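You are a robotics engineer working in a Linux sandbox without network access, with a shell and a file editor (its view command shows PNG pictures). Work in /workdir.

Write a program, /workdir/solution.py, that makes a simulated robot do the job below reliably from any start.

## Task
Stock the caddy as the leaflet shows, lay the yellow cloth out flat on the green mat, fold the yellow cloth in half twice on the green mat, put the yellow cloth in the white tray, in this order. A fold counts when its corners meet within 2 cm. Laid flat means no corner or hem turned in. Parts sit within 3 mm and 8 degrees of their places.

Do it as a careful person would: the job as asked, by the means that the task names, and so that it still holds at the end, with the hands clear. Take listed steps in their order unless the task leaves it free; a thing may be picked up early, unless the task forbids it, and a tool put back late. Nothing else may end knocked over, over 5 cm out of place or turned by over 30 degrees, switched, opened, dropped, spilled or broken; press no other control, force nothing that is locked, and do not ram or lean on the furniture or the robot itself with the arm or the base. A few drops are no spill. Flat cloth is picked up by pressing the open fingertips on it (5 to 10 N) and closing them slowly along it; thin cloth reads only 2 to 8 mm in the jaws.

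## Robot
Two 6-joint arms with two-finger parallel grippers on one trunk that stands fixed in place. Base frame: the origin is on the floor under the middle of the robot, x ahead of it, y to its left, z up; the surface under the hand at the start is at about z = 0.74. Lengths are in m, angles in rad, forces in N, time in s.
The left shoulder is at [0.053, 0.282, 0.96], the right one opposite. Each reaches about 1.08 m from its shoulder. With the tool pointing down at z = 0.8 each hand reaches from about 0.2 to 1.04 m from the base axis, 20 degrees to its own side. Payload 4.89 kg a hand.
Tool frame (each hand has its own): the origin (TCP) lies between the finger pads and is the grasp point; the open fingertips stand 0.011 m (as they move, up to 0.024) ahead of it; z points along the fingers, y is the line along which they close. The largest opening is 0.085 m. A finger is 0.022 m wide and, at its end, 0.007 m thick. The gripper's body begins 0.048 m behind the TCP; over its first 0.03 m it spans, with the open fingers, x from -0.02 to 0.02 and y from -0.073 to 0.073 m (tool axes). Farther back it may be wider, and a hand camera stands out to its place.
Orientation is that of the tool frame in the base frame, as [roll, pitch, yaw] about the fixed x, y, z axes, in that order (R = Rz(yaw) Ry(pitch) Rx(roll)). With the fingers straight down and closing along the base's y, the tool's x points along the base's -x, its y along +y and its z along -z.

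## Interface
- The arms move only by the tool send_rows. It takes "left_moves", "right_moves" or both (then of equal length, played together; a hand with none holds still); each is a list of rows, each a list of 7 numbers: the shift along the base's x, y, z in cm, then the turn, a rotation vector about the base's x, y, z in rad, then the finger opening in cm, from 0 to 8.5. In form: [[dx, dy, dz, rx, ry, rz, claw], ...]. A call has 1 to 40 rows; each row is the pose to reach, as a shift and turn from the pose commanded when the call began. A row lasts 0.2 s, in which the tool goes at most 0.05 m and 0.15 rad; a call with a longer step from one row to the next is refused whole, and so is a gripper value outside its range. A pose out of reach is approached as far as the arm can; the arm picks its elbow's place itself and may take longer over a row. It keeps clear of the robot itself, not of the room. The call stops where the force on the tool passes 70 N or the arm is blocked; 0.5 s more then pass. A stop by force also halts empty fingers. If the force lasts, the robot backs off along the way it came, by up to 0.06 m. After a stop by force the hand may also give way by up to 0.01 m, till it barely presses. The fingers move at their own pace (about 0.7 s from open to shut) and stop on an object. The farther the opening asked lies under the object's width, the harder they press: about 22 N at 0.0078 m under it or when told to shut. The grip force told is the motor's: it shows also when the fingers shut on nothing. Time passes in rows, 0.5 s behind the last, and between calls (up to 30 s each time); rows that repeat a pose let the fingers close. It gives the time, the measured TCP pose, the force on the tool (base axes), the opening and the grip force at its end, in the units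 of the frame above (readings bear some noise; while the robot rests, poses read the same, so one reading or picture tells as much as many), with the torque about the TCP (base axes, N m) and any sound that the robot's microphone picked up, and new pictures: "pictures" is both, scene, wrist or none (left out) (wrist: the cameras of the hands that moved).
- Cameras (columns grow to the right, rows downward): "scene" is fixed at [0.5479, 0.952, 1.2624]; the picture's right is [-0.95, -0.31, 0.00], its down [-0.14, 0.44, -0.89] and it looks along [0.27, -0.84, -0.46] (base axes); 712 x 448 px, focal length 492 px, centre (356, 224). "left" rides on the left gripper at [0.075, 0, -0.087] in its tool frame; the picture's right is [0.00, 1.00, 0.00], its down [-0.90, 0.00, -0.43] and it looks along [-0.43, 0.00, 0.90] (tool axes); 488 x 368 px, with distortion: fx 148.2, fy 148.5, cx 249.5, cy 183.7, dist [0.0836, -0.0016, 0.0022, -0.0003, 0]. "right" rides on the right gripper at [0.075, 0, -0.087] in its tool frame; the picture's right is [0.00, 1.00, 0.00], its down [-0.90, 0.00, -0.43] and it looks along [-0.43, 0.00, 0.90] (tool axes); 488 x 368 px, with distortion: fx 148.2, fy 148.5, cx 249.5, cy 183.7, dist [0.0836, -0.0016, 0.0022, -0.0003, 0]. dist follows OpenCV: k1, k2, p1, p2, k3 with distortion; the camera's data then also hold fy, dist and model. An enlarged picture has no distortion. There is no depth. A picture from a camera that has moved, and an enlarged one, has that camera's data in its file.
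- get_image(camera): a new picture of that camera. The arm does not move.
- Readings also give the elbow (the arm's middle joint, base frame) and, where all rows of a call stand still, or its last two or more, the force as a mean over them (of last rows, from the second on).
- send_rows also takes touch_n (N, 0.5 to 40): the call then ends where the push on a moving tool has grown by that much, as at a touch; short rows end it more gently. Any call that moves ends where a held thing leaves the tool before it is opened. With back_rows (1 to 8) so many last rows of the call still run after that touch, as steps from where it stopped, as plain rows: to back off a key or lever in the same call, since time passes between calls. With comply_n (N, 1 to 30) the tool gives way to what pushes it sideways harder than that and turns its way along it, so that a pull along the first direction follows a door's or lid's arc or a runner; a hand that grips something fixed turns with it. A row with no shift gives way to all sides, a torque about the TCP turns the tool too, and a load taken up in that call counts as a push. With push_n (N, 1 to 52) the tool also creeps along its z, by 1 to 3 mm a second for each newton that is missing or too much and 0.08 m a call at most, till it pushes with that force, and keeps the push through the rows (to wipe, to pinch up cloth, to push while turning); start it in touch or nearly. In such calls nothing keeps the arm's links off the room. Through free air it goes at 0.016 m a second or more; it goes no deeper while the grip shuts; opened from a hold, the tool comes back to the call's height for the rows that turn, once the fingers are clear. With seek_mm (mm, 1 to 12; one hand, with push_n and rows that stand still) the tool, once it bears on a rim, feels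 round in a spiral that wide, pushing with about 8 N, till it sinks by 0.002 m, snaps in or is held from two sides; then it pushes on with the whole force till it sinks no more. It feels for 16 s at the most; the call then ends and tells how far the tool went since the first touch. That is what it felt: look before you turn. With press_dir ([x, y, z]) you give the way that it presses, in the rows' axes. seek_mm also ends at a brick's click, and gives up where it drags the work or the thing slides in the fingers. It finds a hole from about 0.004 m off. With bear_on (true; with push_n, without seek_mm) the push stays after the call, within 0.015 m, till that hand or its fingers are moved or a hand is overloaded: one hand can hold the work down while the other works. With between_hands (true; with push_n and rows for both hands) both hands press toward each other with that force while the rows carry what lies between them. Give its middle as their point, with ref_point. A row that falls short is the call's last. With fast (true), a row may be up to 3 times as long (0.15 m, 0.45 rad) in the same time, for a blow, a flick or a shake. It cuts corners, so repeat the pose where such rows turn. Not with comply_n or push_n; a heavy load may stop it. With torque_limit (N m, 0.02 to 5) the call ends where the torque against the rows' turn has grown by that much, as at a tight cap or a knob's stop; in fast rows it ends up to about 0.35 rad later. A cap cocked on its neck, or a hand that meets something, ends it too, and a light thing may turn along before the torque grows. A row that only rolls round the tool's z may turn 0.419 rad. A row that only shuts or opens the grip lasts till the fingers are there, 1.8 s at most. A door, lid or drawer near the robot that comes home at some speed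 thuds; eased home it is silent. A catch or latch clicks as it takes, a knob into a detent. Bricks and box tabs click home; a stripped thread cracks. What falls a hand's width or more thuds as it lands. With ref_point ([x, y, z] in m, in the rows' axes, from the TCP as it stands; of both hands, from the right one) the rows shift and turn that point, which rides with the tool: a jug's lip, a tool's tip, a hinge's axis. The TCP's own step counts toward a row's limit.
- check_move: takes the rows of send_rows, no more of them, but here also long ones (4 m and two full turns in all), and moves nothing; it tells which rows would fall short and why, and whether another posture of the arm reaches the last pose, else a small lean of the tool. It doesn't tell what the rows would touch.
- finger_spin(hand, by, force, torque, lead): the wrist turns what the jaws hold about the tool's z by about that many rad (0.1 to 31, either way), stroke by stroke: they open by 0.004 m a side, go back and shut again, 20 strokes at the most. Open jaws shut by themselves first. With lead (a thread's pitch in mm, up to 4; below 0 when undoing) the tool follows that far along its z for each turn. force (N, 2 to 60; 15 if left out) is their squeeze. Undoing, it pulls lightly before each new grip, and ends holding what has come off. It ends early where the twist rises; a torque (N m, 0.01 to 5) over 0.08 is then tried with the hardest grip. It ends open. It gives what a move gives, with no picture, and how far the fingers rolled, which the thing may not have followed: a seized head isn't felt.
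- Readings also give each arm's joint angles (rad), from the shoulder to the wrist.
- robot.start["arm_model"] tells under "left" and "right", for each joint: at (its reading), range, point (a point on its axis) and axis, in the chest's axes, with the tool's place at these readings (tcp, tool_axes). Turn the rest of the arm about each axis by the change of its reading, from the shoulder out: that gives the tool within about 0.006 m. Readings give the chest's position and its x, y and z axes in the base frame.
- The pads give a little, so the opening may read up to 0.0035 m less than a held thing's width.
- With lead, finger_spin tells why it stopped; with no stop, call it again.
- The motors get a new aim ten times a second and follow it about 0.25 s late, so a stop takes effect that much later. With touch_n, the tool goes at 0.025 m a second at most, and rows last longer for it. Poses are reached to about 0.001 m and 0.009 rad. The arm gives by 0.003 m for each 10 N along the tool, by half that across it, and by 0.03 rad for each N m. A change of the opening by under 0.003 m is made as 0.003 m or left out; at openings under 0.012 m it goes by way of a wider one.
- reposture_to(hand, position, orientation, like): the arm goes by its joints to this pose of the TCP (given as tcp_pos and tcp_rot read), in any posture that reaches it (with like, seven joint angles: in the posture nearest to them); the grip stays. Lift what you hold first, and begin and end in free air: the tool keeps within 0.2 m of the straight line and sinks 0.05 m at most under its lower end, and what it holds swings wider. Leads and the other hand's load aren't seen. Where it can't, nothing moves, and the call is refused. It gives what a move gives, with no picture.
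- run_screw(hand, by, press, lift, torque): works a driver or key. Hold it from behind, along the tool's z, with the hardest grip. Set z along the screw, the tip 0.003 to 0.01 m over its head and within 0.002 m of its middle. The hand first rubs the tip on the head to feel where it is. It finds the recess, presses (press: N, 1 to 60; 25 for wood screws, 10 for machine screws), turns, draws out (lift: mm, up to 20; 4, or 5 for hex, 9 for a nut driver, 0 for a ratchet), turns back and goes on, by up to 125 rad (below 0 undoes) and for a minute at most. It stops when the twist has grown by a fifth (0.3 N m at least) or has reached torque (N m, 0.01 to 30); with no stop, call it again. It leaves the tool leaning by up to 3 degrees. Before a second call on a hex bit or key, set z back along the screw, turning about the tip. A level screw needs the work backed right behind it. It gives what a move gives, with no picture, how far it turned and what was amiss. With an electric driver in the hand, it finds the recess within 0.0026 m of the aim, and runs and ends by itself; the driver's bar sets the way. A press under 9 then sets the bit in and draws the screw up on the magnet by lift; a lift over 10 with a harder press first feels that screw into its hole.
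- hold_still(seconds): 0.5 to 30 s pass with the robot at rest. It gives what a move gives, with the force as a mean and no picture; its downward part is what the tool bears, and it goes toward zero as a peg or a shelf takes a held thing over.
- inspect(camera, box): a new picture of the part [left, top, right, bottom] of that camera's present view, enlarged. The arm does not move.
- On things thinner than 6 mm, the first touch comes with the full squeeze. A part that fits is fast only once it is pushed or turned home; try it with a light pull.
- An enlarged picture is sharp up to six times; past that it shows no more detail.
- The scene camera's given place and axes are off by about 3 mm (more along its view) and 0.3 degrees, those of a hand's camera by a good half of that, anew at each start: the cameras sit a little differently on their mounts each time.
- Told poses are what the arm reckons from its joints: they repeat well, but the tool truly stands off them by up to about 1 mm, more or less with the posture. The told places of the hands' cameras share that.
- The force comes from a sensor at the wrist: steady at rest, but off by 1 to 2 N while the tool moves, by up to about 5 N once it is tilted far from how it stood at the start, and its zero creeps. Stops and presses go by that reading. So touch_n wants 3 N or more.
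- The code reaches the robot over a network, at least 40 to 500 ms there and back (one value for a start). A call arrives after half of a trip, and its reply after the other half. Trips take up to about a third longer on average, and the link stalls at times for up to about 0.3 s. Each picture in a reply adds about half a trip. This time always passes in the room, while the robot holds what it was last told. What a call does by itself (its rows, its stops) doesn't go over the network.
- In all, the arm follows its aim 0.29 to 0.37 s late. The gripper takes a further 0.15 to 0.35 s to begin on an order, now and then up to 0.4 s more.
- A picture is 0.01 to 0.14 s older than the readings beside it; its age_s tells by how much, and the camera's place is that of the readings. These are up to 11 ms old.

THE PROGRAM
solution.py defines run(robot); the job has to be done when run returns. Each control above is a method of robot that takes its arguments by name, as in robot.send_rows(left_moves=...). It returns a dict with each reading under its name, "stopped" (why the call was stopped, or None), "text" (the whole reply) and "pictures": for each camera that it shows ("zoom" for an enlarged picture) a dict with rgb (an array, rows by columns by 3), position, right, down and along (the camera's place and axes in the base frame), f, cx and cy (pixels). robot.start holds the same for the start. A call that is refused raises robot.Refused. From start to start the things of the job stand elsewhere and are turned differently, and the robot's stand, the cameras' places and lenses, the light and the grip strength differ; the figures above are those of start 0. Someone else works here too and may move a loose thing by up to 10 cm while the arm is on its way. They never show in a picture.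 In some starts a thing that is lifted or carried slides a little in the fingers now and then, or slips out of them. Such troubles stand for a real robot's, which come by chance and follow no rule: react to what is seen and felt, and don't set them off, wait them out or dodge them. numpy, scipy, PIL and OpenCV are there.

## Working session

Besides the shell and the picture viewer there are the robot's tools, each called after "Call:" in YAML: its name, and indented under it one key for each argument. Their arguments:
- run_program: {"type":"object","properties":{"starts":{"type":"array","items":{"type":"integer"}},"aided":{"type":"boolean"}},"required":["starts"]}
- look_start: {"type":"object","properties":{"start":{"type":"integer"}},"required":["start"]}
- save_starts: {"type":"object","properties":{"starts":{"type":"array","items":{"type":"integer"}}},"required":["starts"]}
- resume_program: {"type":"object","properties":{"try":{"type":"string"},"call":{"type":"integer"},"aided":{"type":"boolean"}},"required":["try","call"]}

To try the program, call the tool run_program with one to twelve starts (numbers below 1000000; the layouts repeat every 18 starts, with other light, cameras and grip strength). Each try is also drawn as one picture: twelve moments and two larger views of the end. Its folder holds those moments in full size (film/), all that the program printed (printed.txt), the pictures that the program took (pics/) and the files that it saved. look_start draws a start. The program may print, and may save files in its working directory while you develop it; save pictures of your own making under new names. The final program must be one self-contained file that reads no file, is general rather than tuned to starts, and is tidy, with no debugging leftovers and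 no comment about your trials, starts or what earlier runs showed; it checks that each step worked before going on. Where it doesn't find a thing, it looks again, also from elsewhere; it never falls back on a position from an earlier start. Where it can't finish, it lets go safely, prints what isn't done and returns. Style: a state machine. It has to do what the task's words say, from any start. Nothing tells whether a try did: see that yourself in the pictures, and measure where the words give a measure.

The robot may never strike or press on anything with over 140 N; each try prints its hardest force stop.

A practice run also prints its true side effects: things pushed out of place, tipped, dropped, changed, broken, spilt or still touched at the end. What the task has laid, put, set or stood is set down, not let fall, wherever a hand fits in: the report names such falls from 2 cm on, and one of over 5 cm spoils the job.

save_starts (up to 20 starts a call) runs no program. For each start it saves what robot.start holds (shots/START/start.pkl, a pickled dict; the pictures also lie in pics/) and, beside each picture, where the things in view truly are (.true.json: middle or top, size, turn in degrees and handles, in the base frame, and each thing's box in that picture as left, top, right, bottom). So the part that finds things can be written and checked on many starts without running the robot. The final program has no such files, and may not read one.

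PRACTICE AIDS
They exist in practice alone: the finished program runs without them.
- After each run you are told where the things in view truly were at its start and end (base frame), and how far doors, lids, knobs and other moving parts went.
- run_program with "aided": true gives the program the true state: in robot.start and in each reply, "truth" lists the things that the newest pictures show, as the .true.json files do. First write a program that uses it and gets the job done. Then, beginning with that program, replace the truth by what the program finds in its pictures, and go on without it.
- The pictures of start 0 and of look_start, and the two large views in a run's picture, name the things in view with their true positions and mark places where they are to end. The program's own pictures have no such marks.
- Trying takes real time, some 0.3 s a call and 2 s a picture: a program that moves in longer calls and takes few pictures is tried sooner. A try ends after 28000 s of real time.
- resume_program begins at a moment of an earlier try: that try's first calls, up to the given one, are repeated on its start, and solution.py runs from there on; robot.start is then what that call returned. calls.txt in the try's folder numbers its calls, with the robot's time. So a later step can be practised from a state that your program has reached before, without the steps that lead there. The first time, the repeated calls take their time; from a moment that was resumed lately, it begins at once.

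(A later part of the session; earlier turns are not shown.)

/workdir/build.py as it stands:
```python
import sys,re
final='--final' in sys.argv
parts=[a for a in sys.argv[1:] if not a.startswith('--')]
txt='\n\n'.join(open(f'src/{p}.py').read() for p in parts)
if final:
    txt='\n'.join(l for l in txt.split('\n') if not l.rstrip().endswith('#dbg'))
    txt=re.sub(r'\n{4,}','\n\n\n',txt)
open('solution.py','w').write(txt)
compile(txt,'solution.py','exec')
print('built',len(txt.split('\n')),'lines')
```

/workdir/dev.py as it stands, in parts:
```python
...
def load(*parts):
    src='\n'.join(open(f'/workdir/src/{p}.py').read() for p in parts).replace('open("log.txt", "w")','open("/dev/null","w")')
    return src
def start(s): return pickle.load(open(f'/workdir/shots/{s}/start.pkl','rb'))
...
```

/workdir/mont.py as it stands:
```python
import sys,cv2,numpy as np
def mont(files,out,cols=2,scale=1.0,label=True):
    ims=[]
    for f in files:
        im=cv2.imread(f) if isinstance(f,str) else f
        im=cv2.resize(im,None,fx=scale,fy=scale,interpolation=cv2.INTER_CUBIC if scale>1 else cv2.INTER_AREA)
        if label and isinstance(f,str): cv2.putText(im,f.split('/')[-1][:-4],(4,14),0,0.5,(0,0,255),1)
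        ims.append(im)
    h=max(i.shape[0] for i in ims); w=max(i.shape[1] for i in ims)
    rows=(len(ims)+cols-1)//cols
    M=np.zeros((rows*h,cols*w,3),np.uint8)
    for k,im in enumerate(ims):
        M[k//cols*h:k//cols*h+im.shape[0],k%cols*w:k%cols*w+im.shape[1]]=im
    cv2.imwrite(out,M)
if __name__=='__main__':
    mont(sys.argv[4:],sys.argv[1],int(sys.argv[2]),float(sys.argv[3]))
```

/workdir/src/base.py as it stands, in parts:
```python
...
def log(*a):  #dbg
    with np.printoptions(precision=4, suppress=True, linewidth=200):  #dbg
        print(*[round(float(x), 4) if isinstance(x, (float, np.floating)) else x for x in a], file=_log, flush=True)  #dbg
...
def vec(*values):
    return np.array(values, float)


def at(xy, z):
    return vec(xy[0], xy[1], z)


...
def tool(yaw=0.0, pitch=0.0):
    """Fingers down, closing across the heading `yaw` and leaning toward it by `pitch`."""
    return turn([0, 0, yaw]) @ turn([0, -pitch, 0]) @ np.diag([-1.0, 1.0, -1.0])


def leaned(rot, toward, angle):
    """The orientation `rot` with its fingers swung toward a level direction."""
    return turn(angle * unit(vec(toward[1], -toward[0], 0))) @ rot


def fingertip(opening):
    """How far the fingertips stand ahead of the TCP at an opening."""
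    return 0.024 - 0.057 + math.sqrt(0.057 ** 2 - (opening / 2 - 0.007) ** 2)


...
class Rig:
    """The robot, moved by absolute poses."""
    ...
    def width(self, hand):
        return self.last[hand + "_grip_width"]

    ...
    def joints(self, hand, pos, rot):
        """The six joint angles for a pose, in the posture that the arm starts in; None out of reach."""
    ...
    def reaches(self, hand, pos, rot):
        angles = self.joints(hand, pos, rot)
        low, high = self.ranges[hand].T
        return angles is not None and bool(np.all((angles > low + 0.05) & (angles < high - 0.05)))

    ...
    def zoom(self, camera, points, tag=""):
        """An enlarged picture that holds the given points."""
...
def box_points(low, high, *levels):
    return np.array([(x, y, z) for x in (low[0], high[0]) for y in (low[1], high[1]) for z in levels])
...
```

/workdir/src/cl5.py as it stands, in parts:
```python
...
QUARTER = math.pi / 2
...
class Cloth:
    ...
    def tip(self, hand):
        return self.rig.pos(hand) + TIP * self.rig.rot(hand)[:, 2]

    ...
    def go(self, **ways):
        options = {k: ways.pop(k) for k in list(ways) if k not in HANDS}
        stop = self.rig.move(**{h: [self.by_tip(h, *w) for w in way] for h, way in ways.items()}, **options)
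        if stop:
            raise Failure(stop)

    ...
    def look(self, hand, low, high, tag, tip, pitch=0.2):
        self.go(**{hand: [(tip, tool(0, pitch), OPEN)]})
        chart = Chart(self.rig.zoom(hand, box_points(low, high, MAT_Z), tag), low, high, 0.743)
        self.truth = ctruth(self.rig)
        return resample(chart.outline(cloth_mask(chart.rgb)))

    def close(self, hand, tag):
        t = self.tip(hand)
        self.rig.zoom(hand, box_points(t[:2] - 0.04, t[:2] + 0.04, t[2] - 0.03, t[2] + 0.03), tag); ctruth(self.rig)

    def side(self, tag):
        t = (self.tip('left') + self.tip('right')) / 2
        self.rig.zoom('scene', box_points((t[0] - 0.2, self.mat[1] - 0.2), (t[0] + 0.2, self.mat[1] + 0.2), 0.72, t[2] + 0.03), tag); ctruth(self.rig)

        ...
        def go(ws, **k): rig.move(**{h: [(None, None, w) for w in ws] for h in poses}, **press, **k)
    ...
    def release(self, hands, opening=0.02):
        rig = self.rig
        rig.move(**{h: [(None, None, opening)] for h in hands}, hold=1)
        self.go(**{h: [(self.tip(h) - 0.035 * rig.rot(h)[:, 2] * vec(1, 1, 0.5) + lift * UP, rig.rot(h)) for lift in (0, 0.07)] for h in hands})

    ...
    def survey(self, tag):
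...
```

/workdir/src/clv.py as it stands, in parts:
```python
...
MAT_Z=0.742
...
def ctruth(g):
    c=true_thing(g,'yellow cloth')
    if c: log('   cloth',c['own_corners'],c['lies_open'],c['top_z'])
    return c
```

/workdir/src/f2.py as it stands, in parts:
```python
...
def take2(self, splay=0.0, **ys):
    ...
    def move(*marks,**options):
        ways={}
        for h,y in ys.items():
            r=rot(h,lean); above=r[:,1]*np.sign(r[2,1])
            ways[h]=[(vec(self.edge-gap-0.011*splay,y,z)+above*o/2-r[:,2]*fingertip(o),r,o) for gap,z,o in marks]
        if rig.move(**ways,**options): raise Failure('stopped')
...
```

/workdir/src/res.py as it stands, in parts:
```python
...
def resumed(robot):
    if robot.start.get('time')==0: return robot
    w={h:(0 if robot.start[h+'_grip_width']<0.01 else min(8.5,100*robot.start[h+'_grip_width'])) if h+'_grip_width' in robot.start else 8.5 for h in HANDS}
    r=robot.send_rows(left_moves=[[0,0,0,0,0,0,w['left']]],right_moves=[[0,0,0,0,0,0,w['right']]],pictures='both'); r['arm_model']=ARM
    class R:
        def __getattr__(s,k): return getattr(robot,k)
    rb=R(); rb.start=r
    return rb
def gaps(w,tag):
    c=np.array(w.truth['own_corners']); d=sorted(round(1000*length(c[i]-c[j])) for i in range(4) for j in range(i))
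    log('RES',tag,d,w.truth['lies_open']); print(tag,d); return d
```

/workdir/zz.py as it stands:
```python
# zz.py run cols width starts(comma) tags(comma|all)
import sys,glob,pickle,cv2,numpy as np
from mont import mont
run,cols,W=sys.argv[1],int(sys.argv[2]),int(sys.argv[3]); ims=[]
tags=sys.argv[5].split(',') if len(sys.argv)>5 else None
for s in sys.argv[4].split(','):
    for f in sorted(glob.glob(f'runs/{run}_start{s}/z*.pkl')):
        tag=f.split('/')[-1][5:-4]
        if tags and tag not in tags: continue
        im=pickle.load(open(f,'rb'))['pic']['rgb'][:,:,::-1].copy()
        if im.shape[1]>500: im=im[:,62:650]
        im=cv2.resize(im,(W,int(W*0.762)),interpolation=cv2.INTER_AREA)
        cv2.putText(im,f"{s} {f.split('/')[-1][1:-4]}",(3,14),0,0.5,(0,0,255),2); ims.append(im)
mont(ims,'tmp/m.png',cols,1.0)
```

```bash
cd /workdir && cat src/clv.py src/cl5.py
```

```text
SIDE=0.295
MAT_Z=0.742
def cloth_mask(rgb):
    f = rgb.astype(np.float32) + 4
    yellow, red = np.log(f[..., 1] / f[..., 2]), np.log(f[..., 0] / f[..., 1])
    plain = (f[..., 1] > 70) & (yellow < 0.5) & (red > -0.15)
    bench = np.median(yellow[plain]) if plain.sum() > 200 else 0.2
    return ndimage.binary_fill_holes(ndimage.binary_opening((yellow > bench + 0.3) & (red > -0.1) & (red < 0.5) & (f[..., 1] > 25), iterations=1))

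def resample(outline, step=0.001):
    closed = ndimage.gaussian_filter1d(outline, 1.0, axis=0, mode="wrap")
    closed = np.vstack([closed, closed[:1]])
    run = np.r_[0, np.cumsum(np.linalg.norm(np.diff(closed, axis=0), axis=1))]
    marks = np.arange(0, run[-1], step)
    points = np.stack([np.interp(marks, run, closed[:, k]) for k in (0, 1)], 1)
    area = np.sum(points[:, 0] * np.roll(points[:, 1], -1) - points[:, 1] * np.roll(points[:, 0], -1))
    return points if area > 0 else points[::-1]

def fit_line(points):
    middle = points.mean(0)
    direction = np.linalg.svd(points - middle, full_matrices=False)[2][0]
    direction *= np.sign(direction @ (points[-1] - points[0]))
    return middle, direction, float(np.sqrt(np.mean(((points - middle) @ across(direction)) ** 2)))

class Corner:
    def __init__(self, outline, index):
        self.index = index
        (p, a, ra), (q, b, rb) = (fit_line(outline[(index + s * np.arange(5, 32)) % len(outline)]) for s in (1, -1))
        self.hems = a, b
        self.angle = math.acos(np.clip(a @ b, -1, 1))
        self.inward = unit(a + b)
        sine = a @ across(b)
        self.tip = p + a * ((q - p) @ across(b)) / sine if abs(sine) > 0.3 else outline[index]
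        self.blunt = float(np.linalg.norm(outline - self.tip, axis=1).min())
        self.flaw = abs(self.angle - math.pi / 2) / 0.15 + self.blunt / 0.0015 + (ra + rb) / 0.0006
    def __repr__(s): return f"C({s.tip.round(3)} a{math.degrees(s.angle):.0f} b{s.blunt*1000:.1f} f{s.flaw:.1f})"

def find_corners(outline):
    ahead, behind = np.roll(outline, -15, 0) - outline, np.roll(outline, 15, 0) - outline
    angle = np.arctan2(ahead[:, 0] * behind[:, 1] - ahead[:, 1] * behind[:, 0], (ahead * behind).sum(1)) % (2 * math.pi)
    peaks = (angle == ndimage.minimum_filter1d(angle, 31, mode="wrap")) & (angle < 2.4)
    return [Corner(outline, i) for i in np.flatnonzero(peaks)]

def ctruth(g):
    c=true_thing(g,'yellow cloth')
    if c: log('   cloth',c['own_corners'],c['lies_open'],c['top_z'])
    return c

OVERHANG = 0.025
OTHER = {"left": "right", "right": "left"}
QUARTER = math.pi / 2


def straight_run(outline, index, way):
    """How far the outline runs straight from a corner, in mm."""
    count = 30
    while count < 300 and fit_line(outline[(index + way * np.arange(5, count + 5)) % len(outline)])[2] < 0.0015:
        count += 5
    return count


class Cloth:
    def __init__(self, rig, mat, edge):
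        self.rig, self.mat, self.edge = rig, mat, edge
        self.yaw = {h: 0.0 for h in HANDS}
        self.span = 0.0

    def tip(self, hand):
        return self.rig.pos(hand) + TIP * self.rig.rot(hand)[:, 2]

    def by_tip(self, hand, tip, rot, opening=None):
        outward = (tip - self.rig.shoulder[hand])[:2]
        for angle in np.arange(0, 1.0, 0.02):
            tilted = leaned(rot, outward, angle)
            if self.rig.reaches(hand, tip - TIP * tilted[:, 2], tilted):
                return tip - TIP * tilted[:, 2], tilted, opening
        log('UNREACHED', hand, tip, rot[:, 2], self.rig.joints(hand, tip - TIP * rot[:, 2], rot))
        return tip - TIP * rot[:, 2], rot, opening

    def go(self, **ways):
        options = {k: ways.pop(k) for k in list(ways) if k not in HANDS}
        stop = self.rig.move(**{h: [self.by_tip(h, *w) for w in way] for h, way in ways.items()}, **options)
        if stop:
            raise Failure(stop)

    def park(self, hand):
        return vec(0.55, SIDES[hand] * 0.33, 1.0), tool(), OPEN

    def look(self, hand, low, high, tag, tip, pitch=0.2):
        self.go(**{hand: [(tip, tool(0, pitch), OPEN)]})
        chart = Chart(self.rig.zoom(hand, box_points(low, high, MAT_Z), tag), low, high, 0.743)
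        self.truth = ctruth(self.rig)
        return resample(chart.outline(cloth_mask(chart.rgb)))

    def close(self, hand, tag):
        t = self.tip(hand)
        self.rig.zoom(hand, box_points(t[:2] - 0.04, t[:2] + 0.04, t[2] - 0.03, t[2] + 0.03), tag); ctruth(self.rig)

    def side(self, tag):
        t = (self.tip('left') + self.tip('right')) / 2
        self.rig.zoom('scene', box_points((t[0] - 0.2, self.mat[1] - 0.2), (t[0] + 0.2, self.mat[1] + 0.2), 0.72, t[2] + 0.03), tag); ctruth(self.rig)

    def slide(self, shift, force, opening=0.02, pitch=0.0, **spots):
        rig = self.rig
        self.go(**{h: [(at(p, 0.80), tool(0, pitch), opening), (at(p, 0.75), tool(0, pitch))] for h, p in spots.items()})
        press = dict(push_n=force, press_dir=[0, 0, -1])
        rig.move(**{h: [(None, None, None)] * 5 + [(rig.pos(h) + at(shift, 0), None, None)] for h in spots}, step=0.008, hold=1, **press)
        rig.move(**{h: [(rig.pos(h) + 0.05 * UP, None, None)] for h in spots})

    def take_overhang(self, hand, y, yaw):
        rig = self.rig
        lean = 1.1
        ahead, above = vec(math.sin(lean), 0, -math.cos(lean)), vec(math.cos(lean), 0, math.sin(lean))
        def move(*marks, **options):
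            way = [(vec(self.edge - gap, y, z) + above * opening / 2 - ahead * fingertip(opening), leaned(tool(yaw), (1, 0), lean), opening) for gap, z, opening in marks]
            if rig.move(**{hand: way}, **options): raise Failure('stopped')
        self.go(**{hand: [(vec(self.edge - 0.06, y, 0.82), leaned(tool(yaw), (1, 0), 0.7), 0.06)]})
        move((0.05, 0.75, 0.06), (0.045, 0.705, 0.06), (0.007, 0.705, 0.06))
        move((0.007, 0.740, 0.055), step=0.012, hold=1)
        move((0.007, 0.741, 0.03), (0.007, 0.741, 0.012), (0.007, 0.741, 0.0), hold=2)
        self.close(hand, 'grip')
        move((0.003, 0.78, 0.0))
        self.yaw[hand] = yaw
        log('EDGE', hand, rig.width(hand))
        if rig.width(hand) < 0.0008: raise Failure('missed edge')

    def pinch(self, opening=0.048, force=8, tilt=0.0, **spots):
        rig = self.rig
        poses = {}
        for h, (point, yaw) in spots.items():
            sign = np.sign(heading(yaw) @ (point - rig.shoulder[h][:2])) if not tilt else 1
            for pitch in np.arange(tilt, 0.7, 0.03):
                rot = tool(yaw, sign * pitch)
                pos = at(point + sign * heading(yaw) * min(0.006, 0.04 * pitch), MAT_Z + 0.001 + 0.011 * math.sin(pitch)) - TIP * rot[:, 2]
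                if rig.reaches(h, pos + 0.03 * UP, rot): break
            else: raise Failure('out of reach')
            poses[h] = pos, rot
            self.yaw[h] = yaw
        rig.move(**{h: [(p + 0.07 * UP, rig.within_reach(h, p + 0.07 * UP, r), opening), (p + 0.03 * UP, r, None), (p + 0.008 * UP, r, None)] for h, (p, r) in poses.items()})
        press = dict(push_n=force, press_dir=[0, 0, -1])
        def go(ws, **k): rig.move(**{h: [(None, None, w) for w in ws] for h in poses}, **press, **k)
        go([opening] * 5)
        for f in (0.6, 0.3, 0): go([opening * f] * 2, grip_step=0.009)
        self.go(**{h: [(self.tip(h) + 0.025 * UP, rig.rot(h))] for h in poses}, step=0.013)
        log('PINCH', {h: rig.width(h) for h in poses})
        if any(rig.width(h) < 0.0008 for h in poses): raise Failure('missed pinch')

    def pair(self, *marks, turned=0.0, inward=0.35, **options):
        """Carries both hands; each mark is (middle, height over the mat, lean)."""
        spin = turn(turned * UP)
        self.go(**{h: [(at(middle, MAT_Z + z) + spin @ vec(0, s * self.span / 2, 0),
                        spin @ leaned(leaned(tool(self.yaw[h]), (0, -s), inward), (1, 0), lean)) for middle, z, lean in marks]
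                   for h, s in SIDES.items()}, **options)

    def stretch(self, mark, limit, pull=1.5, **pose):
        rig = self.rig
        def tension():
            self.pair(mark, hold=2, **pose)
            return (rig.force('right') - rig.force('left')) @ unit(self.tip('left') - self.tip('right')) / 2
        slack = tension()
        while self.span < limit:
            self.span += 0.007
            now = tension() - slack; log('pull', self.span, now)
            if now > pull: break

    def release(self, hands, opening=0.02):
        rig = self.rig
        rig.move(**{h: [(None, None, opening)] for h in hands}, hold=1)
        self.go(**{h: [(self.tip(h) - 0.035 * rig.rot(h)[:, 2] * vec(1, 1, 0.5) + lift * UP, rig.rot(h)) for lift in (0, 0.07)] for h in hands})

    def pinch_hem(self, low, high):
        middle = (vec(*low) + vec(*high)) / 2
        o = self.look('right', low, high, 'heap', at(middle - vec(0.05, 0), 1.0))
        cs = find_corners(o); log(cs)
        c = min(cs, key=lambda c: c.flaw)
        runs = {way: straight_run(o, c.index, way) for way in (1, -1)}
        way = max(runs, key=runs.get)
        d = int(np.clip(runs[way] - 15, 58, 80))
        point, along, _ = fit_line(o[(c.index + way * np.arange(d - 24, d + 25)) % len(o)])
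        log('HEM', runs, d)
        self.pinch(right=(point + way * across(along) * 0.013, wrap(bearing(along) - QUARTER, math.pi)))

    def draw_to_edge(self, holder, y, tag):
        """Pulls the cloth until its trailing corner just overhangs the table's edge."""
        hand, rig = OTHER[holder], self.rig
        for _ in range(5):
            o = self.look(hand, (self.edge - 0.15, y - 0.2), (self.edge + 0.25, y + 0.2), tag, vec(self.edge - 0.09, y + SIDES[hand] * 0.02, 0.87), 0.35)
            tip = o[o[:, 0].argmin()]
            excess = self.edge - tip[0] - OVERHANG
            log('overhang', self.edge - tip[0])
            if excess < 0.007: break
            way = unit(self.tip(holder)[:2] - tip)
            self.go(**{holder: [(self.tip(holder) + at(way * excess / max(way[0], 0.6), 0), rig.rot(holder))]}, step=0.02)
        c = min(find_corners(o), key=lambda c: length(c.tip - tip))
        log('CORNER', c, 'dist', length(c.tip - self.tip(holder)[:2]))
        if excess < -0.011: raise Failure('no overhang')
        c.middle = (o[o[:, 0] < self.edge - 0.006, 1].mean() + tip[1]) / 2
        c.outline = o
        return c

    def first_corner(self):
        y, way = self.mat[1] + 0.03, heading(-0.35)
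        spot = vec(self.edge - 0.03, y)
        self.go(right=[(self.tip('right') + 0.3 * UP, tool(self.yaw['right']))])
        best = None
        for attempt, yaw in enumerate((QUARTER, 0.4, -0.7)):
            rot = tool(yaw)
            self.go(right=[(at(spot + 0.06 * way, 1.16), rot), (at(spot, 1.16), rot)], hold=2)
            self.side('hangP')
            self.go(right=[(at(spot, 1.0), rot), (at(spot + 0.2 * way, 0.79), rot), (at(spot + 0.28 * way, 0.77), rot)], step=0.035)
            c = self.draw_to_edge('right', y, 'trailC')
            if abs(c.angle - QUARTER) < 0.4 and c.blunt < 0.005: break
            self.go(left=[self.park('left')], right=[(at(spot + 0.1 * way, 1.12), rot)])
        self.yaw['right'] = yaw
        line = unit(self.tip('right')[:2] - c.tip)
        opening = [math.atan2(hem @ across(line), hem @ line) for hem in c.hems]
        self.far_wing = max(opening) > -min(opening)
        log('WINGS', opening, self.far_wing)
        self.take_overhang('left', c.middle, QUARTER)

    def second_corner(self):
        left, right = self.tip('left'), self.tip('right')
        self.span = length((left - right)[:2]) - 0.02
        turned = bearing(left - right) - QUARTER
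        turned = wrap(turned)
        self.yaw = {'left': 0.0, 'right': wrap(self.yaw['right'] - turned, math.pi)}
        middle = vec(self.edge + 0.08, self.mat[1] - 0.05)
        self.pair(((left + right)[:2] / 2, 0.1, 0), turned=turned, inward=0.3)
        self.pair((middle, 0.29, 0), turned=turned / 2)
        self.stretch((middle, 0.29, 0), 0.40)
        self.side('hangCP')
        depth = SIDE ** 2 / (self.span + 0.035)
        def mark(x, z, lean=0): return vec(self.edge + x, middle[1]), z, lean
        self.pair(mark(-0.03, 0.29), mark(-0.03, depth - 0.07), mark(depth - 0.10, 0.035, -0.2), mark(depth - 0.06, 0.02, -0.3), step=0.035)
        y = self.tip('left')[1] - math.sqrt(SIDE ** 2 - depth ** 2)
        self.release(['right'], 0.03)
        c = self.draw_to_edge('left', y, 'trailD')
        self.take_overhang('right', c.middle, QUARTER)
        self.yaw['left'] = -QUARTER if self.far_wing else QUARTER

    def lay_out(self):
        rig, mat = self.rig, self.mat
        left, right = self.tip('left'), self.tip('right')
        self.span = min(length((left - right)[:2]), 0.26) - 0.02
        turned = wrap(bearing(left - right) - QUARTER)
        self.go(left=[(left + 0.07 * UP, tool(self.yaw['left'] * 0.4))], right=[(right + vec(0.03, 0, 0.06), leaned(tool(QUARTER), (1, 0), 0.6))])
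        self.pair((vec(self.edge + 0.12, mat[1]), 0.2, 0), turned=turned / 2)
        self.stretch((vec(mat[0] - 0.04, mat[1]), 0.33, 0), 0.29)
        self.side('hangCD')
        def mark(x, z, lean): return mat + vec(x, 0), z, lean
        self.pair(mark(0.18, 0.30, 0.35), hold=2)
        self.pair(mark(0.17, 0.275, 0.35), mark(0.02, 0.13, 0.55), mark(-0.09, 0.03, 0.8), mark(-0.137, 0.012, 0.9), step=0.035)
        self.release(HANDS)

    def survey(self, tag):
        mat = self.mat
        self.go(left=[self.park('left')], right=[(vec(mat[0] - 0.11, mat[1] - 0.04, 0.98), tool(0, 0.2), OPEN)])
        o = self.look('right', (self.edge - 0.05, mat[1] - 0.23), mat + 0.22, tag, vec(mat[0] - 0.11, mat[1] - 0.04, 0.98))
        (cx, cy), (w, h), angle = cv2.minAreaRect((o * 1000).astype(np.float32))
        box = cv2.boxPoints(((cx, cy), (w, h), angle)) / 1000
        area = cv2.contourArea((o * 1000).astype(np.float32))
        log(tag.upper(), 'size', round(w), round(h), 'fill', area / w / h, 'gaps', [round(1000 * np.linalg.norm(o - p, axis=1).min()) for p in box])
        m = box.mean(0)
        return o, {k: max(box, key=lambda p: (p - m) @ vec(*k)).astype(float) for k in ((1, 1), (1, -1), (-1, 1), (-1, -1))}, area / 1e6

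    def spine_spots(self, q, yaws):
        middles = {h: (q[1, s] + q[-1, s]) / 2 for h, s in SIDES.items()}
        axis = unit(middles['left'] - middles['right'])
        turned = bearing(axis) - QUARTER
        return {h: (middles[h] - s * axis * 0.013, yaws[h] + turned) for h, s in SIDES.items()}

    def first_fold(self, q):
        mat = self.mat
        self.pinch(**self.spine_spots(q, {'left': -QUARTER, 'right': -QUARTER}))
        self.yaw = {'left': -QUARTER, 'right': -QUARTER}
        left, right = self.tip('left'), self.tip('right')
        self.span = length((left - right)[:2]) - 0.005
        self.stretch(((left + right)[:2] / 2 - vec(0.02, 0), 0.18, 0), 0.285, inward=0)
        def mark(y, z, lean): return mat + vec(-0.025, y), z, lean
        self.pair(mark(0.0, 0.18, 0), turned=QUARTER / 2, inward=0)
        self.pair(mark(0.13, 0.17, 0.2), turned=QUARTER, inward=0, hold=2)
        self.side('hangF1')
        self.pair(mark(0.12, 0.125, 0.3), mark(0.02, 0.035, 0.6), mark(-0.02, 0.016, 0.7), turned=QUARTER, inward=0, step=0.025)
        self.release(HANDS)

    def second_fold(self, q, variant):
        mat = self.mat
        spots = self.spine_spots(q, {'left': -QUARTER, 'right': QUARTER})
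        def mark(x, z, lean): return mat + vec(x, 0), z, lean
        marks = [mark(0.05, 0.125, 0.3), mark(-0.05, 0.04, 0.65), mark(-0.09, 0.02, 0.8)]
        if variant == 'two':
            self.pinch(tilt=0.15, **spots)
            self.yaw = {'left': -QUARTER, 'right': QUARTER}
            left, right = self.tip('left'), self.tip('right')
            self.span = length((left - right)[:2])
            self.pair(((left + right)[:2] / 2, 0.18, 0), mark(0.06, 0.17, 0.2), inward=0.15, hold=2)
            self.side('hangF2')
            self.pair(*marks, inward=0.15, step=0.025)
            self.release(HANDS)
        else:
            share = {'centre': 0.5, 'spine': 0.15}[variant]
            self.pinch(right=(spots['right'][0] + share * (spots['left'][0] - spots['right'][0]), spots['right'][1]))
            def way(ms): return [(at(p, MAT_Z + z), leaned(tool(QUARTER), (1, 0), lean)) for p, z, lean in ms]
            self.go(right=way([(self.tip('right')[:2], 0.19, 0), mark(0.06, 0.18, 0.2)]), hold=2)
            self.side('hangF2')
            self.go(right=way(marks), step=0.025)
            self.release(['right'])
```

```bash
cd /workdir && cat src/res.py src/f2.py src/exp13.py src/exp14.py
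```

```text
ARM={'left': {'at': [0.29444, 0.16633, 0.0, 1.68686, 1.85371, 1.5708, 0.29426], 'range': [[-2.96706, 2.96706], [-1.65806, 1.95477], [0.0, 0.0], [0.03491, 2.86234], [-1.15192, 4.76475], [-2.96706, 2.96706], [-3.05433, 3.05433]], 'point': [[0.06, 0.42, 0.0], [0.0199, 0.2879, 0.0], [0.0199, 0.2879, 0.0], [0.1253, 0.3929, 0.4191], [0.4856, 0.2836, 0.3099], [0.4487, 0.1621, 0.3099], [0.5444, 0.133, 0.2099]], 'axis': [[0.0, 0.0, -1.0], [0.2903, 0.9569, 0.0], [0.0, 0.0, 0.0], [0.2903, 0.9569, 0.0], [-0.2903, -0.9569, 0.0], [0.9569, -0.2903, 0.0003], [-0.0003, 0.0001, 1.0]], 'slides': [False, False, False, False, False, False, False], 'tcp': [0.5445, 0.133, 0.0678], 'tool_axes': [[-1.0, 0.0002, -0.0003], [0.0002, 1.0, -0.0001], [0.0003, -0.0001, -1.0]]}, 'right': {'at': [-0.02234, 0.09582, 0.0, 1.85075, 1.94622, 1.57115, -0.02321], 'range': [[-2.96706, 2.96706], [-1.65806, 1.95477], [0.0, 0.0], [0.03491, 2.86234], [-1.15192, 4.76475], [-2.96706, 2.96706], [-3.05433, 3.05433]], 'point': [[0.06, -0.42, 0.0], [0.0631, -0.282, 0.0], [0.0631, -0.282, 0.0], [0.1008, -0.4139, 0.4231], [0.4654, -0.4221, 0.2792], [0.4682, -0.2951, 0.2792], [0.5681, -0.2974, 0.1792]], 'axis': [[0.0, 0.0, 1.0], [0.0224, 0.9998, 0.0], [0.0, 0.0, 0.0], [0.0224, 0.9998, 0.0], [-0.0224, -0.9998, 0.0], [-0.9998, 0.0224, 0.0002], [-0.0002, -0.0003, -1.0]], 'slides': [False, False, False, False, False, False, False], 'tcp': [0.5681, -0.2974, 0.0372], 'tool_axes': [[-1.0, -0.0009, 0.0002], [-0.0009, 1.0, -0.0003], [-0.0002, -0.0003, -1.0]]}}
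def resumed(robot):
    if robot.start.get('time')==0: return robot
    w={h:(0 if robot.start[h+'_grip_width']<0.01 else min(8.5,100*robot.start[h+'_grip_width'])) if h+'_grip_width' in robot.start else 8.5 for h in HANDS}
    r=robot.send_rows(left_moves=[[0,0,0,0,0,0,w['left']]],right_moves=[[0,0,0,0,0,0,w['right']]],pictures='both'); r['arm_model']=ARM
    class R:
        def __getattr__(s,k): return getattr(robot,k)
    rb=R(); rb.start=r
    return rb
def gaps(w,tag):
    c=np.array(w.truth['own_corners']); d=sorted(round(1000*length(c[i]-c[j])) for i in range(4) for j in range(i))
    log('RES',tag,d,w.truth['lies_open']); print(tag,d); return d
def rake(self, spot, shift, hand='right'):
    rig=self.rig
    self.go(**{hand:[(at(spot,0.80),tool(0,0.1),0.075),(at(spot,0.748),tool(0,0.1))]})
    start=rig.pos(hand)
    rig.move(**{hand:[(None,None,None)]*6+[(start+at(shift,0),None,None)]},step=0.007,hold=1,push_n=2,press_dir=[0,0,-1])
    self.close(hand,'raked')
    self.go(**{hand:[(self.tip(hand)+vec(0.01,0,0.002),rig.rot(hand)),(self.tip(hand)+vec(0.01,0,0.06),rig.rot(hand))]})
def take2(self, splay=0.0, **ys):
    rig=self.rig; lean=1.1
    def rot(h,l): return turn(-SIDES[h]*splay*UP)@leaned(tool(self.yaw[h]),(1,0),l)
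    def move(*marks,**options):
        ways={}
        for h,y in ys.items():
            r=rot(h,lean); above=r[:,1]*np.sign(r[2,1])
            ways[h]=[(vec(self.edge-gap-0.011*splay,y,z)+above*o/2-r[:,2]*fingertip(o),r,o) for gap,z,o in marks]
        if rig.move(**ways,**options): raise Failure('stopped')
    self.go(**{h:[(vec(self.edge-0.06,y+SIDES[h]*0.03,0.82),rot(h,0.7),0.06)] for h,y in ys.items()})
    move((0.05,0.75,0.06),(0.045,0.705,0.06),(0.007,0.705,0.06))
    move((0.007,0.740,0.055),step=0.012,hold=1)
    move((0.007,0.741,0.03),(0.007,0.741,0.012),(0.007,0.741,0.0),hold=2)
    for h in ys: self.close(h,'grip')
    move((0.003,0.78,0.0))
    log('EDGE',{h:rig.width(h) for h in ys})
def to_tray(w,g,tray,depth=0.018,lean=0.8,opening=0.04):
    o,q,area=w.survey('fold2'); gaps(w,'fold2')
    near=(q[-1,1]+q[-1,-1])/2
    rot=leaned(tool(QUARTER),(1,0),lean); above=rot[:,1]*np.sign(rot[2,1])
    def lower(x,z,o): return at(near+vec(x,0),MAT_Z+z+0.007*math.sin(lean))+above*o/2-rot[:,2]*fingertip(o),rot,o
    g.move(right=[lower(-0.03,0.06,opening),lower(-0.02,0.01,opening),lower(-0.012,0.001,opening)],hold=1); w.close('right','k0')
    g.move(right=[lower(depth,0.001,opening)],step=0.005,hold=1); w.close('right','k1')
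    g.move(right=[lower(depth,0.002,0.02),lower(depth,0.003,0.01),lower(depth,0.003,0)],hold=2); w.close('right','k2')
    log('GRIP',g.width('right'))
    t=w.tip('right')
    w.go(right=[(t+vec(0.02,0,0.05),rot),(t+vec(0.09,0,0.17),leaned(tool(QUARTER),(1,0),0.4))],step=0.025,hold=2)
    w.side('hang0')
    def mark(x,z,lean): return at(tray+vec(x,0),0.744+z),leaned(tool(QUARTER),(1,0),lean)
    w.go(right=[mark(0.06,0.19,0.7),mark(0.06,0.15,0.7)],hold=2)
    g.zoom('scene',box_points(tray-0.12,tray+0.12,0.74,0.97),'hang1'); ctruth(g)
    w.go(right=[mark(0.02,0.11,0.7),mark(-0.035,0.04,0.75),mark(-0.06,0.016,0.75)],step=0.015)
    w.close('right','down')
    w.release(['right'],0.025)
    w.look('right',tray-0.13,tray+0.13,'tray',at(tray-vec(0.08,0),0.93)); gaps(w,'tray')
def run(robot):
    g=Rig(resumed(robot)); g.grip={h:0 for h in HANDS}
    mat=vec(0.82,-0.07); tray=vec(0.958,-0.396)
    w=Cloth(g,mat,mat[0]-0.226)
    try:
        w.yaw={'left':-QUARTER,'right':-QUARTER}; w.span=0.2875
        def mark(y,z,lean): return vec(w.edge+0.128,mat[1]+y),z,lean
        w.pair(mark(0.11,0.17,0.2),turned=QUARTER,inward=0,hold=2)
        w.pair(mark(0.10,0.125,0.3),mark(0.0,0.035,0.6),mark(-0.04,0.016,0.7),turned=QUARTER,inward=0,step=0.025)
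        w.release(HANDS)
        o,q,area=w.survey('fold1'); gaps(w,'fold1')
        w.yaw={'left':-QUARTER,'right':QUARTER}
        take2(w,0.15,**{h:q[-1,s][1]-s*0.015 for h,s in SIDES.items()})
        w.span=length(w.tip('left')-w.tip('right')); log('span',w.span)
        y=(w.tip('left')[1]+w.tip('right')[1])/2
        def mark(x,z,lean): return vec(w.edge+x,y),z,lean
        x=(q[1,1][0]+q[1,-1][0])/2-w.edge-0.008
        w.pair(mark(0.03,0.08,0.8),mark(0.10,0.125,0.3),mark(0.17,0.115,-0.1),mark(x-0.04,0.05,-0.15),mark(x-0.012,0.012,-0.1),inward=0.15,step=0.02,hold=1)
        for h in HANDS: w.close(h,'down')
        w.span+=0.0
        w.go(**{h:[(w.tip(h)+vec(0.008,0,0),g.rot(h),0.018)] for h in HANDS},hold=1)
        w.go(**{h:[(w.tip(h)+vec(0.025,0,0),g.rot(h)),(w.tip(h)+vec(0.03,0,0.07),g.rot(h))] for h in HANDS},step=0.01)
        to_tray(w,g,tray)
    except Exception as e:
        import traceback; log(traceback.format_exc()); print(repr(e)[:200])
def to_tray(w,g,tray,depth=0.010,lean=0.8,opening=0.04):
    o,q,area=w.survey('fold2'); gaps(w,'fold2')
    near=(q[-1,1]+q[-1,-1])/2
    rot=leaned(tool(QUARTER),(1,0),lean); above=rot[:,1]*np.sign(rot[2,1])
    def lower(x,z,o): return at(near+vec(x,0),MAT_Z+z+0.007*math.sin(lean))+above*o/2-rot[:,2]*fingertip(o),rot,o
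    g.move(right=[lower(-0.03,0.06,opening),lower(-0.02,0.01,opening),lower(-0.012,0.001,opening)],hold=1)
    g.move(right=[lower(depth,0.001,opening)],step=0.005,hold=1); w.close('right','k1')
    g.move(right=[lower(depth,0.002,0.02),lower(depth,0.003,0.01),lower(depth,0.003,0)],hold=2); w.close('right','k2')
    log('GRIP',g.width('right'))
    t=w.tip('right')
    w.go(right=[(t+vec(-0.02,0,0.004),rot),(vec(w.edge-0.022,t[1],t[2]+0.002),leaned(tool(QUARTER),(1,0),1.1))],step=0.015,hold=1)
    w.close('right','slid')
    w.go(right=[(w.tip('right'),g.rot('right'),0.04)],hold=1)
    w.go(right=[(w.tip('right')-vec(0.04,0,0),g.rot('right'),0.06)])
    o,q,area=w.survey('over'); gaps(w,'over'); log('OVER',w.edge-o[:,0].min())
    w.yaw['right']=QUARTER
    take2(w,0.0,right=(q[-1,1][1]+q[-1,-1][1])/2)
    t=w.tip('right')
    w.go(right=[(t+vec(0.05,0,0.06),leaned(tool(QUARTER),(1,0),0.8)),(t+vec(0.12,0,0.15),leaned(tool(QUARTER),(1,0),0.4))],step=0.025,hold=2)
    w.side('hang0')
    def mark(x,z,lean): return at(tray+vec(x,0),0.744+z),leaned(tool(QUARTER),(1,0),lean)
    w.go(right=[mark(0.06,0.19,0.7),mark(0.06,0.145,0.7)],hold=2)
    g.zoom('scene',box_points(tray-0.12,tray+0.12,0.74,0.97),'hang1'); ctruth(g)
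    w.go(right=[mark(0.055,0.13,0.7),mark(0.02,0.10,0.7),mark(-0.03,0.04,0.75),mark(-0.055,0.016,0.75)],step=0.015)
    w.close('right','down')
    w.release(['right'],0.025)
    w.look('right',tray-0.13,tray+0.13,'tray',at(tray-vec(0.08,0),0.93)); gaps(w,'tray')
def run(robot):
    g=Rig(resumed(robot))
    mat=vec(0.82,-0.07); tray=vec(0.958,-0.396)
    w=Cloth(g,mat,mat[0]-0.226)
    try:
        to_tray(w,g,tray)
    except Exception as e:
        import traceback; log(traceback.format_exc()); print(repr(e)[:200])
```

Call:
resume_program:
  try: "019_start8"
  call: 99
  aided: true

```text
start 8: the program ran to its end; ended at 221 s after 32 calls; force stops 0; side effects: none; picture: runs/020_start8/film.png
truly, at the start (base frame, m): air blower middle [0.771, 0.219, 0.802], turned -117.0 degrees; acetone dropper middle [0.771, 0.43, 0.785], turned -159.0 degrees; alcohol dropper middle [0.758, 0.141, 0.785], turned -93.0 degrees; swab tube middle [0.733, 0.493, 0.787], turned -97.0 degrees; inspection loupe middle [0.654, 0.203, 0.763], turned -70.0 degrees; lens tissue pack middle [0.618, 0.311, 0.771], turned 104.0 degrees; finger cot tub middle [0.683, 0.374, 0.765], turned -55.0 degrees; lens brush middle [0.764, 0.288, 0.786], turned -69.0 degrees; yellow cloth middle [0.733, -0.369, 0.759], its own corners [[0.694, -0.279, 0.741], [0.772, -0.318, 0.742], [0.783, -0.343, 0.754], [0.63, -0.43, 0.741]], 28% lying open; green mat top [0.82, -0.07, 0.742], turned -90.0 degrees; white tray top [0.958, -0.396, 0.744], turned -89.0 degrees
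truly, at the end (base frame, m): air blower middle [0.771, 0.219, 0.802], turned -117.0 degrees; acetone dropper middle [0.771, 0.43, 0.785], turned -159.0 degrees; alcohol dropper middle [0.817, 0.135, 0.756], turned -100.0 degrees; swab tube middle [0.733, 0.493, 0.787], turned -97.0 degrees; inspection loupe middle [0.654, 0.203, 0.763], turned -70.0 degrees; lens tissue pack middle [0.618, 0.311, 0.771], turned 104.0 degrees; finger cot tub middle [0.683, 0.374, 0.765], turned -55.0 degrees; lens brush middle [0.764, 0.288, 0.786], turned -69.0 degrees; yellow cloth middle [0.952, -0.39, 0.75], its own corners [[1.018, -0.322, 0.745], [1.001, -0.312, 0.753], [1.026, -0.318, 0.751], [1.024, -0.32, 0.747]], 26% lying open; green mat top [0.82, -0.07, 0.742], turned -90.0 degrees; white tray top [0.958, -0.396, 0.744], turned -89.0 degrees; white tray middle [0.958, -0.396, 0.752], turned -89.0 degrees; cleaning caddy middle [0.89, 0.29, 0.754], turned -90.0 degrees
fold2 [3, 9, 11, 12, 13, 15]
over [3, 11, 13, 13, 14, 16]
tray [5, 7, 11, 21, 25, 26]
```

```bash
cd /workdir && grep -E '^(GRIP|OVER|EDGE|FOLD|UNRE|   cloth)' runs/020_start8/log.txt; python3 zz.py 020 5 360 8
```

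```text
   cloth [[0.864, 0.023, 0.743], [0.87, 0.019, 0.752], [0.876, 0.018, 0.746], [0.862, 0.023, 0.745]] 0.27 0.763
FOLD2 size 159 154 fill 0.9486 gaps [3, 4, 10, 5]
   cloth [[0.864, 0.023, 0.743], [0.87, 0.019, 0.752], [0.876, 0.018, 0.746], [0.862, 0.023, 0.745]] 0.26 0.768
   cloth [[0.864, 0.023, 0.743], [0.865, 0.018, 0.752], [0.877, 0.018, 0.746], [0.862, 0.023, 0.745]] 0.26 0.763
GRIP 0.0096
   cloth [[0.706, 0.029, 0.743], [0.699, 0.022, 0.753], [0.715, 0.022, 0.749], [0.704, 0.028, 0.745]] 0.26 0.768
   cloth [[0.706, 0.029, 0.743], [0.7, 0.022, 0.753], [0.715, 0.022, 0.749], [0.704, 0.028, 0.745]] 0.26 0.762
OVER size 153 152 fill 0.9466 gaps [7, 8, 8, 6]
OVER 0.028
   cloth [[0.706, 0.029, 0.743], [0.689, 0.028, 0.752], [0.715, 0.022, 0.749], [0.704, 0.029, 0.745]] 0.26 0.767
EDGE {'right': 0.0031}
   cloth [[0.692, 0.008, 0.796], [0.696, 0.016, 0.822], [0.707, 0.013, 0.795], [0.699, 0.015, 0.798]] 0.08 0.953
   cloth [[1.02, -0.346, 0.757], [1.021, -0.336, 0.784], [1.036, -0.338, 0.76], [1.026, -0.335, 0.761]] 0.09 0.912
   cloth [[1.018, -0.322, 0.745], [1.0, -0.312, 0.754], [1.026, -0.318, 0.751], [1.024, -0.32, 0.747]] 0.25 0.785
   cloth [[1.018, -0.322, 0.745], [1.001, -0.312, 0.753], [1.026, -0.318, 0.751], [1.024, -0.32, 0.747]] 0.26 0.778
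```

View /workdir/tmp/m.png

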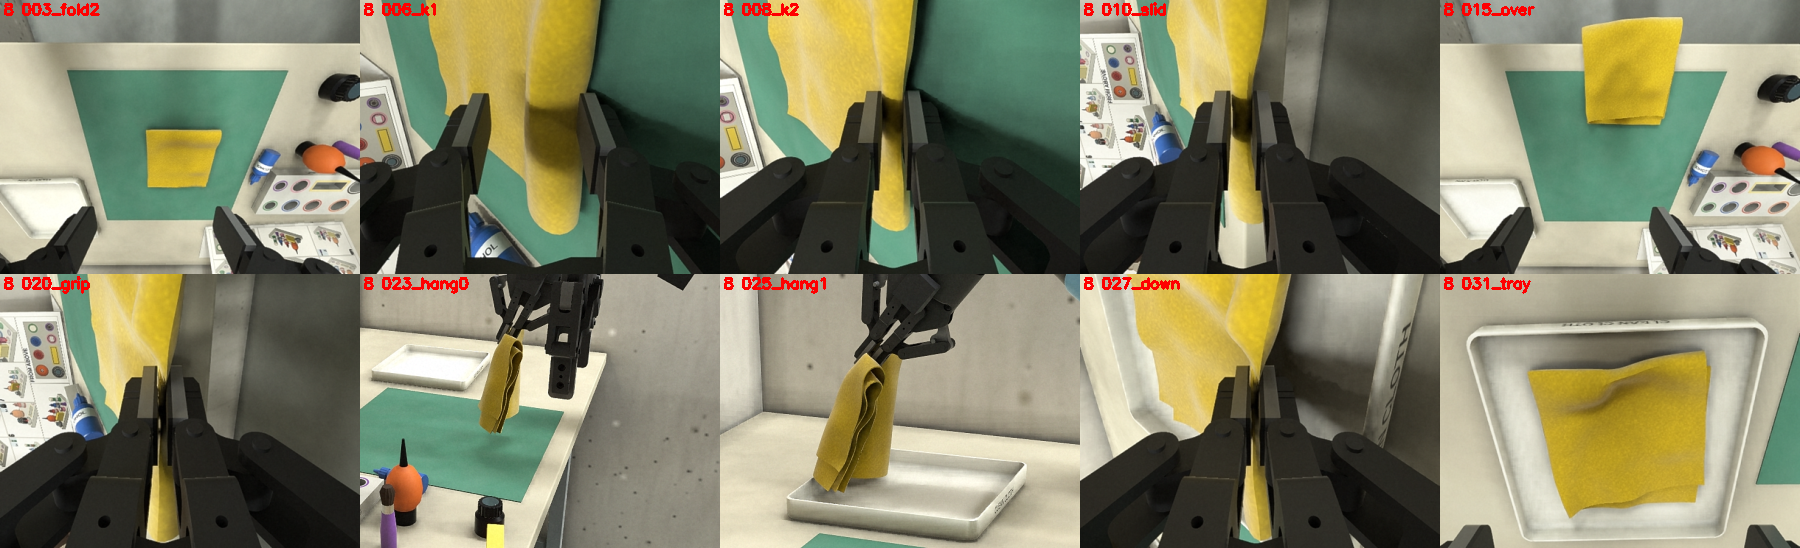

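```bash
cd /workdir
sed -i 's/def take2(self, splay=0.0, \*\*ys):/def take2(self, splay=0.0, lean=1.1, **ys):/; s/rig=self.rig; lean=1.1/rig=self.rig/' src/f2.py
cat > src/exp15.py <<'E'
def to_tray(w,g,tray,lean=0.9):
    o,q,area=w.survey('fold2'); gaps(w,'fold2')
    near=(q[-1,1]+q[-1,-1])/2
    rot=leaned(tool(QUARTER),(1,0),lean); above=rot[:,1]*np.sign(rot[2,1])
    def lower(x,z,o): return at(near+vec(x,0),MAT_Z+z+0.007*math.sin(lean))+above*o/2-rot[:,2]*fingertip(o),rot,o
    g.move(right=[lower(-0.03,0.06,0.04),lower(-0.02,0.01,0.04),lower(-0.012,0.001,0.04),lower(-0.002,0.001,0.04)],hold=1); w.close('right','k1')
    for x,o in ((0.004,0.03),(0.010,0.02),(0.014,0.011),(0.016,0)):
        g.move(right=[lower(x,0.002,o)],hold=1)
    g.move(right=[(None,None,0)],hold=2)
    w.close('right','k2')
    log('GRIP',g.width('right'))
    t=w.tip('right')
    w.go(right=[(t+vec(-0.02,0,0.002),rot),(vec(w.edge-0.016,t[1],t[2]),leaned(tool(QUARTER),(1,0),1.2))],step=0.015,hold=1)
    w.close('right','slid')
    w.go(right=[(w.tip('right'),g.rot('right'),0.04)],hold=1)
    w.go(right=[(w.tip('right')-vec(0.04,0,0),g.rot('right'),0.06)])
    o,q,area=w.survey('over'); gaps(w,'over'); log('OVER',w.edge-o[:,0].min())
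    w.yaw['right']=QUARTER
    take2(w,0.0,1.42,right=(q[-1,1][1]+q[-1,-1][1])/2)
    t=w.tip('right')
    w.go(right=[(t+vec(0.05,0,0.06),leaned(tool(QUARTER),(1,0),0.9)),(t+vec(0.12,0,0.15),leaned(tool(QUARTER),(1,0),0.4))],step=0.025,hold=2)
    w.side('hang0')
    def mark(x,z,lean): return at(tray+vec(x,0),0.744+z),leaned(tool(QUARTER),(1,0),lean)
    w.go(right=[mark(0.05,0.19,0.7),mark(0.05,0.145,0.7)],hold=2)
    g.zoom('scene',box_points(tray-0.12,tray+0.12,0.74,0.97),'hang1'); ctruth(g)
    w.go(right=[mark(0.045,0.13,0.7),mark(0.015,0.10,0.7),mark(-0.03,0.04,0.75),mark(-0.055,0.016,0.75)],step=0.015)
    w.close('right','down')
    w.release(['right'],0.025)
    w.look('right',tray-0.13,tray+0.13,'tray',at(tray-vec(0.08,0),0.93)); gaps(w,'tray')
def run(robot):
    g=Rig(resumed(robot))
    mat=vec(0.82,-0.07); tray=vec(0.958,-0.396)
    w=Cloth(g,mat,mat[0]-0.226)
    try:
        to_tray(w,g,tray)
    except Exception as e:
        import traceback; log(traceback.format_exc()); print(repr(e)[:200])
E
python3 build.py base clv cl5 res f2 exp15; cat dev.py; python3 - <<'E'
import dev, numpy as np
m=dev.load(['base','clv','cl5'])
class R: start=dev.start(8)
g=m.Rig(R())
for lean in (1.1,1.3,1.42,1.57):
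  for h,yaw in (('right',1.57),('right',-1.57),('left',1.57),('left',-1.57)):
    rot=m.leaned(m.tool(yaw),(1,0),lean); p=np.array([0.57,-0.05,0.74])
    print(lean,h,yaw,g.reaches(h,p,rot),np.round(g.joints(h,p,rot),2))
E
```

```text
built 652 lines
import pickle,glob,json,sys,numpy as np,cv2
from mont import mont
def load(*parts):
    src='\n'.join(open(f'/workdir/src/{p}.py').read() for p in parts).replace('open("log.txt", "w")','open("/dev/null","w")')
    return src
def start(s): return pickle.load(open(f'/workdir/shots/{s}/start.pkl','rb'))
def things(s):
    out={}
    for f in sorted(glob.glob(f'/workdir/shots/{s}/pics/*.true.json')):
        d=json.load(open(f))
        for t in (d if isinstance(d,list) else d['things']): out.setdefault(t['name'],{}).update(t)
    return outTraceback (most recent call last):
  File "<stdin>", line 2, in <module>
  File "/workdir/dev.py", line 4, in load
    src='\n'.join(open(f'/workdir/src/{p}.py').read() for p in parts).replace('open("log.txt", "w")','open("/dev/null","w")')
        ~~~~~~~~~^^^^^^^^^^^^^^^^^^^^^^^^^^^^^^^^^^^^^^^^^^^^^^^^^^^^
  File "/workdir/dev.py", line 4, in <genexpr>
    src='\n'.join(open(f'/workdir/src/{p}.py').read() for p in parts).replace('open("log.txt", "w")','open("/dev/null","w")')
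                  ~~~~^^^^^^^^^^^^^^^^^^^^^^^^
FileNotFoundError: [Errno 2] No such file or directory: "/workdir/src/['base', 'clv', 'cl5'].py"
```

```bash
cd /workdir && python3 - <<'E'
import dev, numpy as np
exec(dev.load('base','clv','cl5'))
class R: start=dev.start(8)
g=Rig(R())
for lean in (1.1,1.3,1.42,1.57):
  for h,yaw in (('right',1.57),('right',-1.57),('left',1.57),('left',-1.57)):
    rot=leaned(tool(yaw),(1,0),lean); p=np.array([0.57,-0.05,0.74])
    print(lean,h,yaw,g.reaches(h,p,rot),np.round(g.joints(h,p,rot),2))
E
```

```text
1.1 right 1.57 True [ 0.61  1.09  1.99  4.1   2.11 -1.26]
1.1 right -1.57 True [0.61 1.09 1.99 4.1  2.11 1.88]
1.1 left 1.57 True [-0.77  1.11  1.77  3.84  2.24 -1.98]
1.1 left -1.57 True [-0.77  1.11  1.77  3.84  2.24  1.16]
1.3 right 1.57 True [ 0.63  1.23  1.89  4.36  2.18 -1.38]
1.3 right -1.57 True [0.63 1.23 1.89 4.36 2.18 1.76]
1.3 left 1.57 True [-0.79  1.25  1.66  4.11  2.33 -1.83]
1.3 left -1.57 True [-0.79  1.25  1.66  4.11  2.33  1.31]
1.42 right 1.57 True [ 0.64  1.31  1.81  4.5   2.2  -1.46]
1.42 right -1.57 True [0.64 1.31 1.81 4.5  2.2  1.68]
1.42 left 1.57 True [-0.8   1.33  1.57  4.26  2.36 -1.72]
1.42 left -1.57 True [-0.8   1.33  1.57  4.26  2.36  1.42]
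1.57 right 1.57 True [ 0.65  1.4   1.7   4.67  2.22 -1.57]
1.57 right -1.57 True [0.65 1.4  1.7  4.67 2.22 1.57]
1.57 left 1.57 True [-0.8   1.43  1.44  4.44  2.37 -1.57]
1.57 left -1.57 True [-0.8   1.43  1.44  4.44  2.37  1.57]
```

Call:
resume_program:
  try: "019_start8"
  call: 99
  aided: true

```text
start 8: the program ran to its end; ended at 225 s after 35 calls; force stops 0; side effects: none; picture: runs/021_start8/film.png
truly, at the start (base frame, m): air blower middle [0.771, 0.219, 0.802], turned -117.0 degrees; acetone dropper middle [0.771, 0.43, 0.785], turned -159.0 degrees; alcohol dropper middle [0.758, 0.141, 0.785], turned -93.0 degrees; swab tube middle [0.733, 0.493, 0.787], turned -97.0 degrees; inspection loupe middle [0.654, 0.203, 0.763], turned -70.0 degrees; lens tissue pack middle [0.618, 0.311, 0.771], turned 104.0 degrees; finger cot tub middle [0.683, 0.374, 0.765], turned -55.0 degrees; lens brush middle [0.764, 0.288, 0.786], turned -69.0 degrees; yellow cloth middle [0.733, -0.369, 0.759], its own corners [[0.694, -0.279, 0.741], [0.772, -0.318, 0.742], [0.783, -0.343, 0.754], [0.63, -0.43, 0.741]], 28% lying open; green mat top [0.82, -0.07, 0.742], turned -90.0 degrees; white tray top [0.958, -0.396, 0.744], turned -89.0 degrees
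truly, at the end (base frame, m): air blower middle [0.771, 0.219, 0.802], turned -117.0 degrees; acetone dropper middle [0.771, 0.43, 0.785], turned -159.0 degrees; alcohol dropper middle [0.817, 0.135, 0.756], turned -100.0 degrees; swab tube middle [0.733, 0.493, 0.787], turned -97.0 degrees; inspection loupe middle [0.654, 0.203, 0.763], turned -70.0 degrees; lens tissue pack middle [0.618, 0.311, 0.771], turned 104.0 degrees; finger cot tub middle [0.683, 0.374, 0.765], turned -55.0 degrees; lens brush middle [0.764, 0.288, 0.786], turned -69.0 degrees; yellow cloth middle [0.954, -0.403, 0.757], its own corners [[0.99, -0.351, 0.745], [1.015, -0.343, 0.751], [1.008, -0.345, 0.746], [0.997, -0.349, 0.745]], 23% lying open; green mat top [0.82, -0.07, 0.742], turned -90.0 degrees; white tray top [0.958, -0.396, 0.744], turned -89.0 degrees; white tray middle [0.958, -0.396, 0.752], turned -89.0 degrees; cleaning caddy middle [0.89, 0.29, 0.754], turned -90.0 degrees
fold2 [3, 9, 11, 12, 13, 15]
over [3, 9, 9, 11, 12, 12]
tray [7, 9, 12, 19, 20, 27]
```

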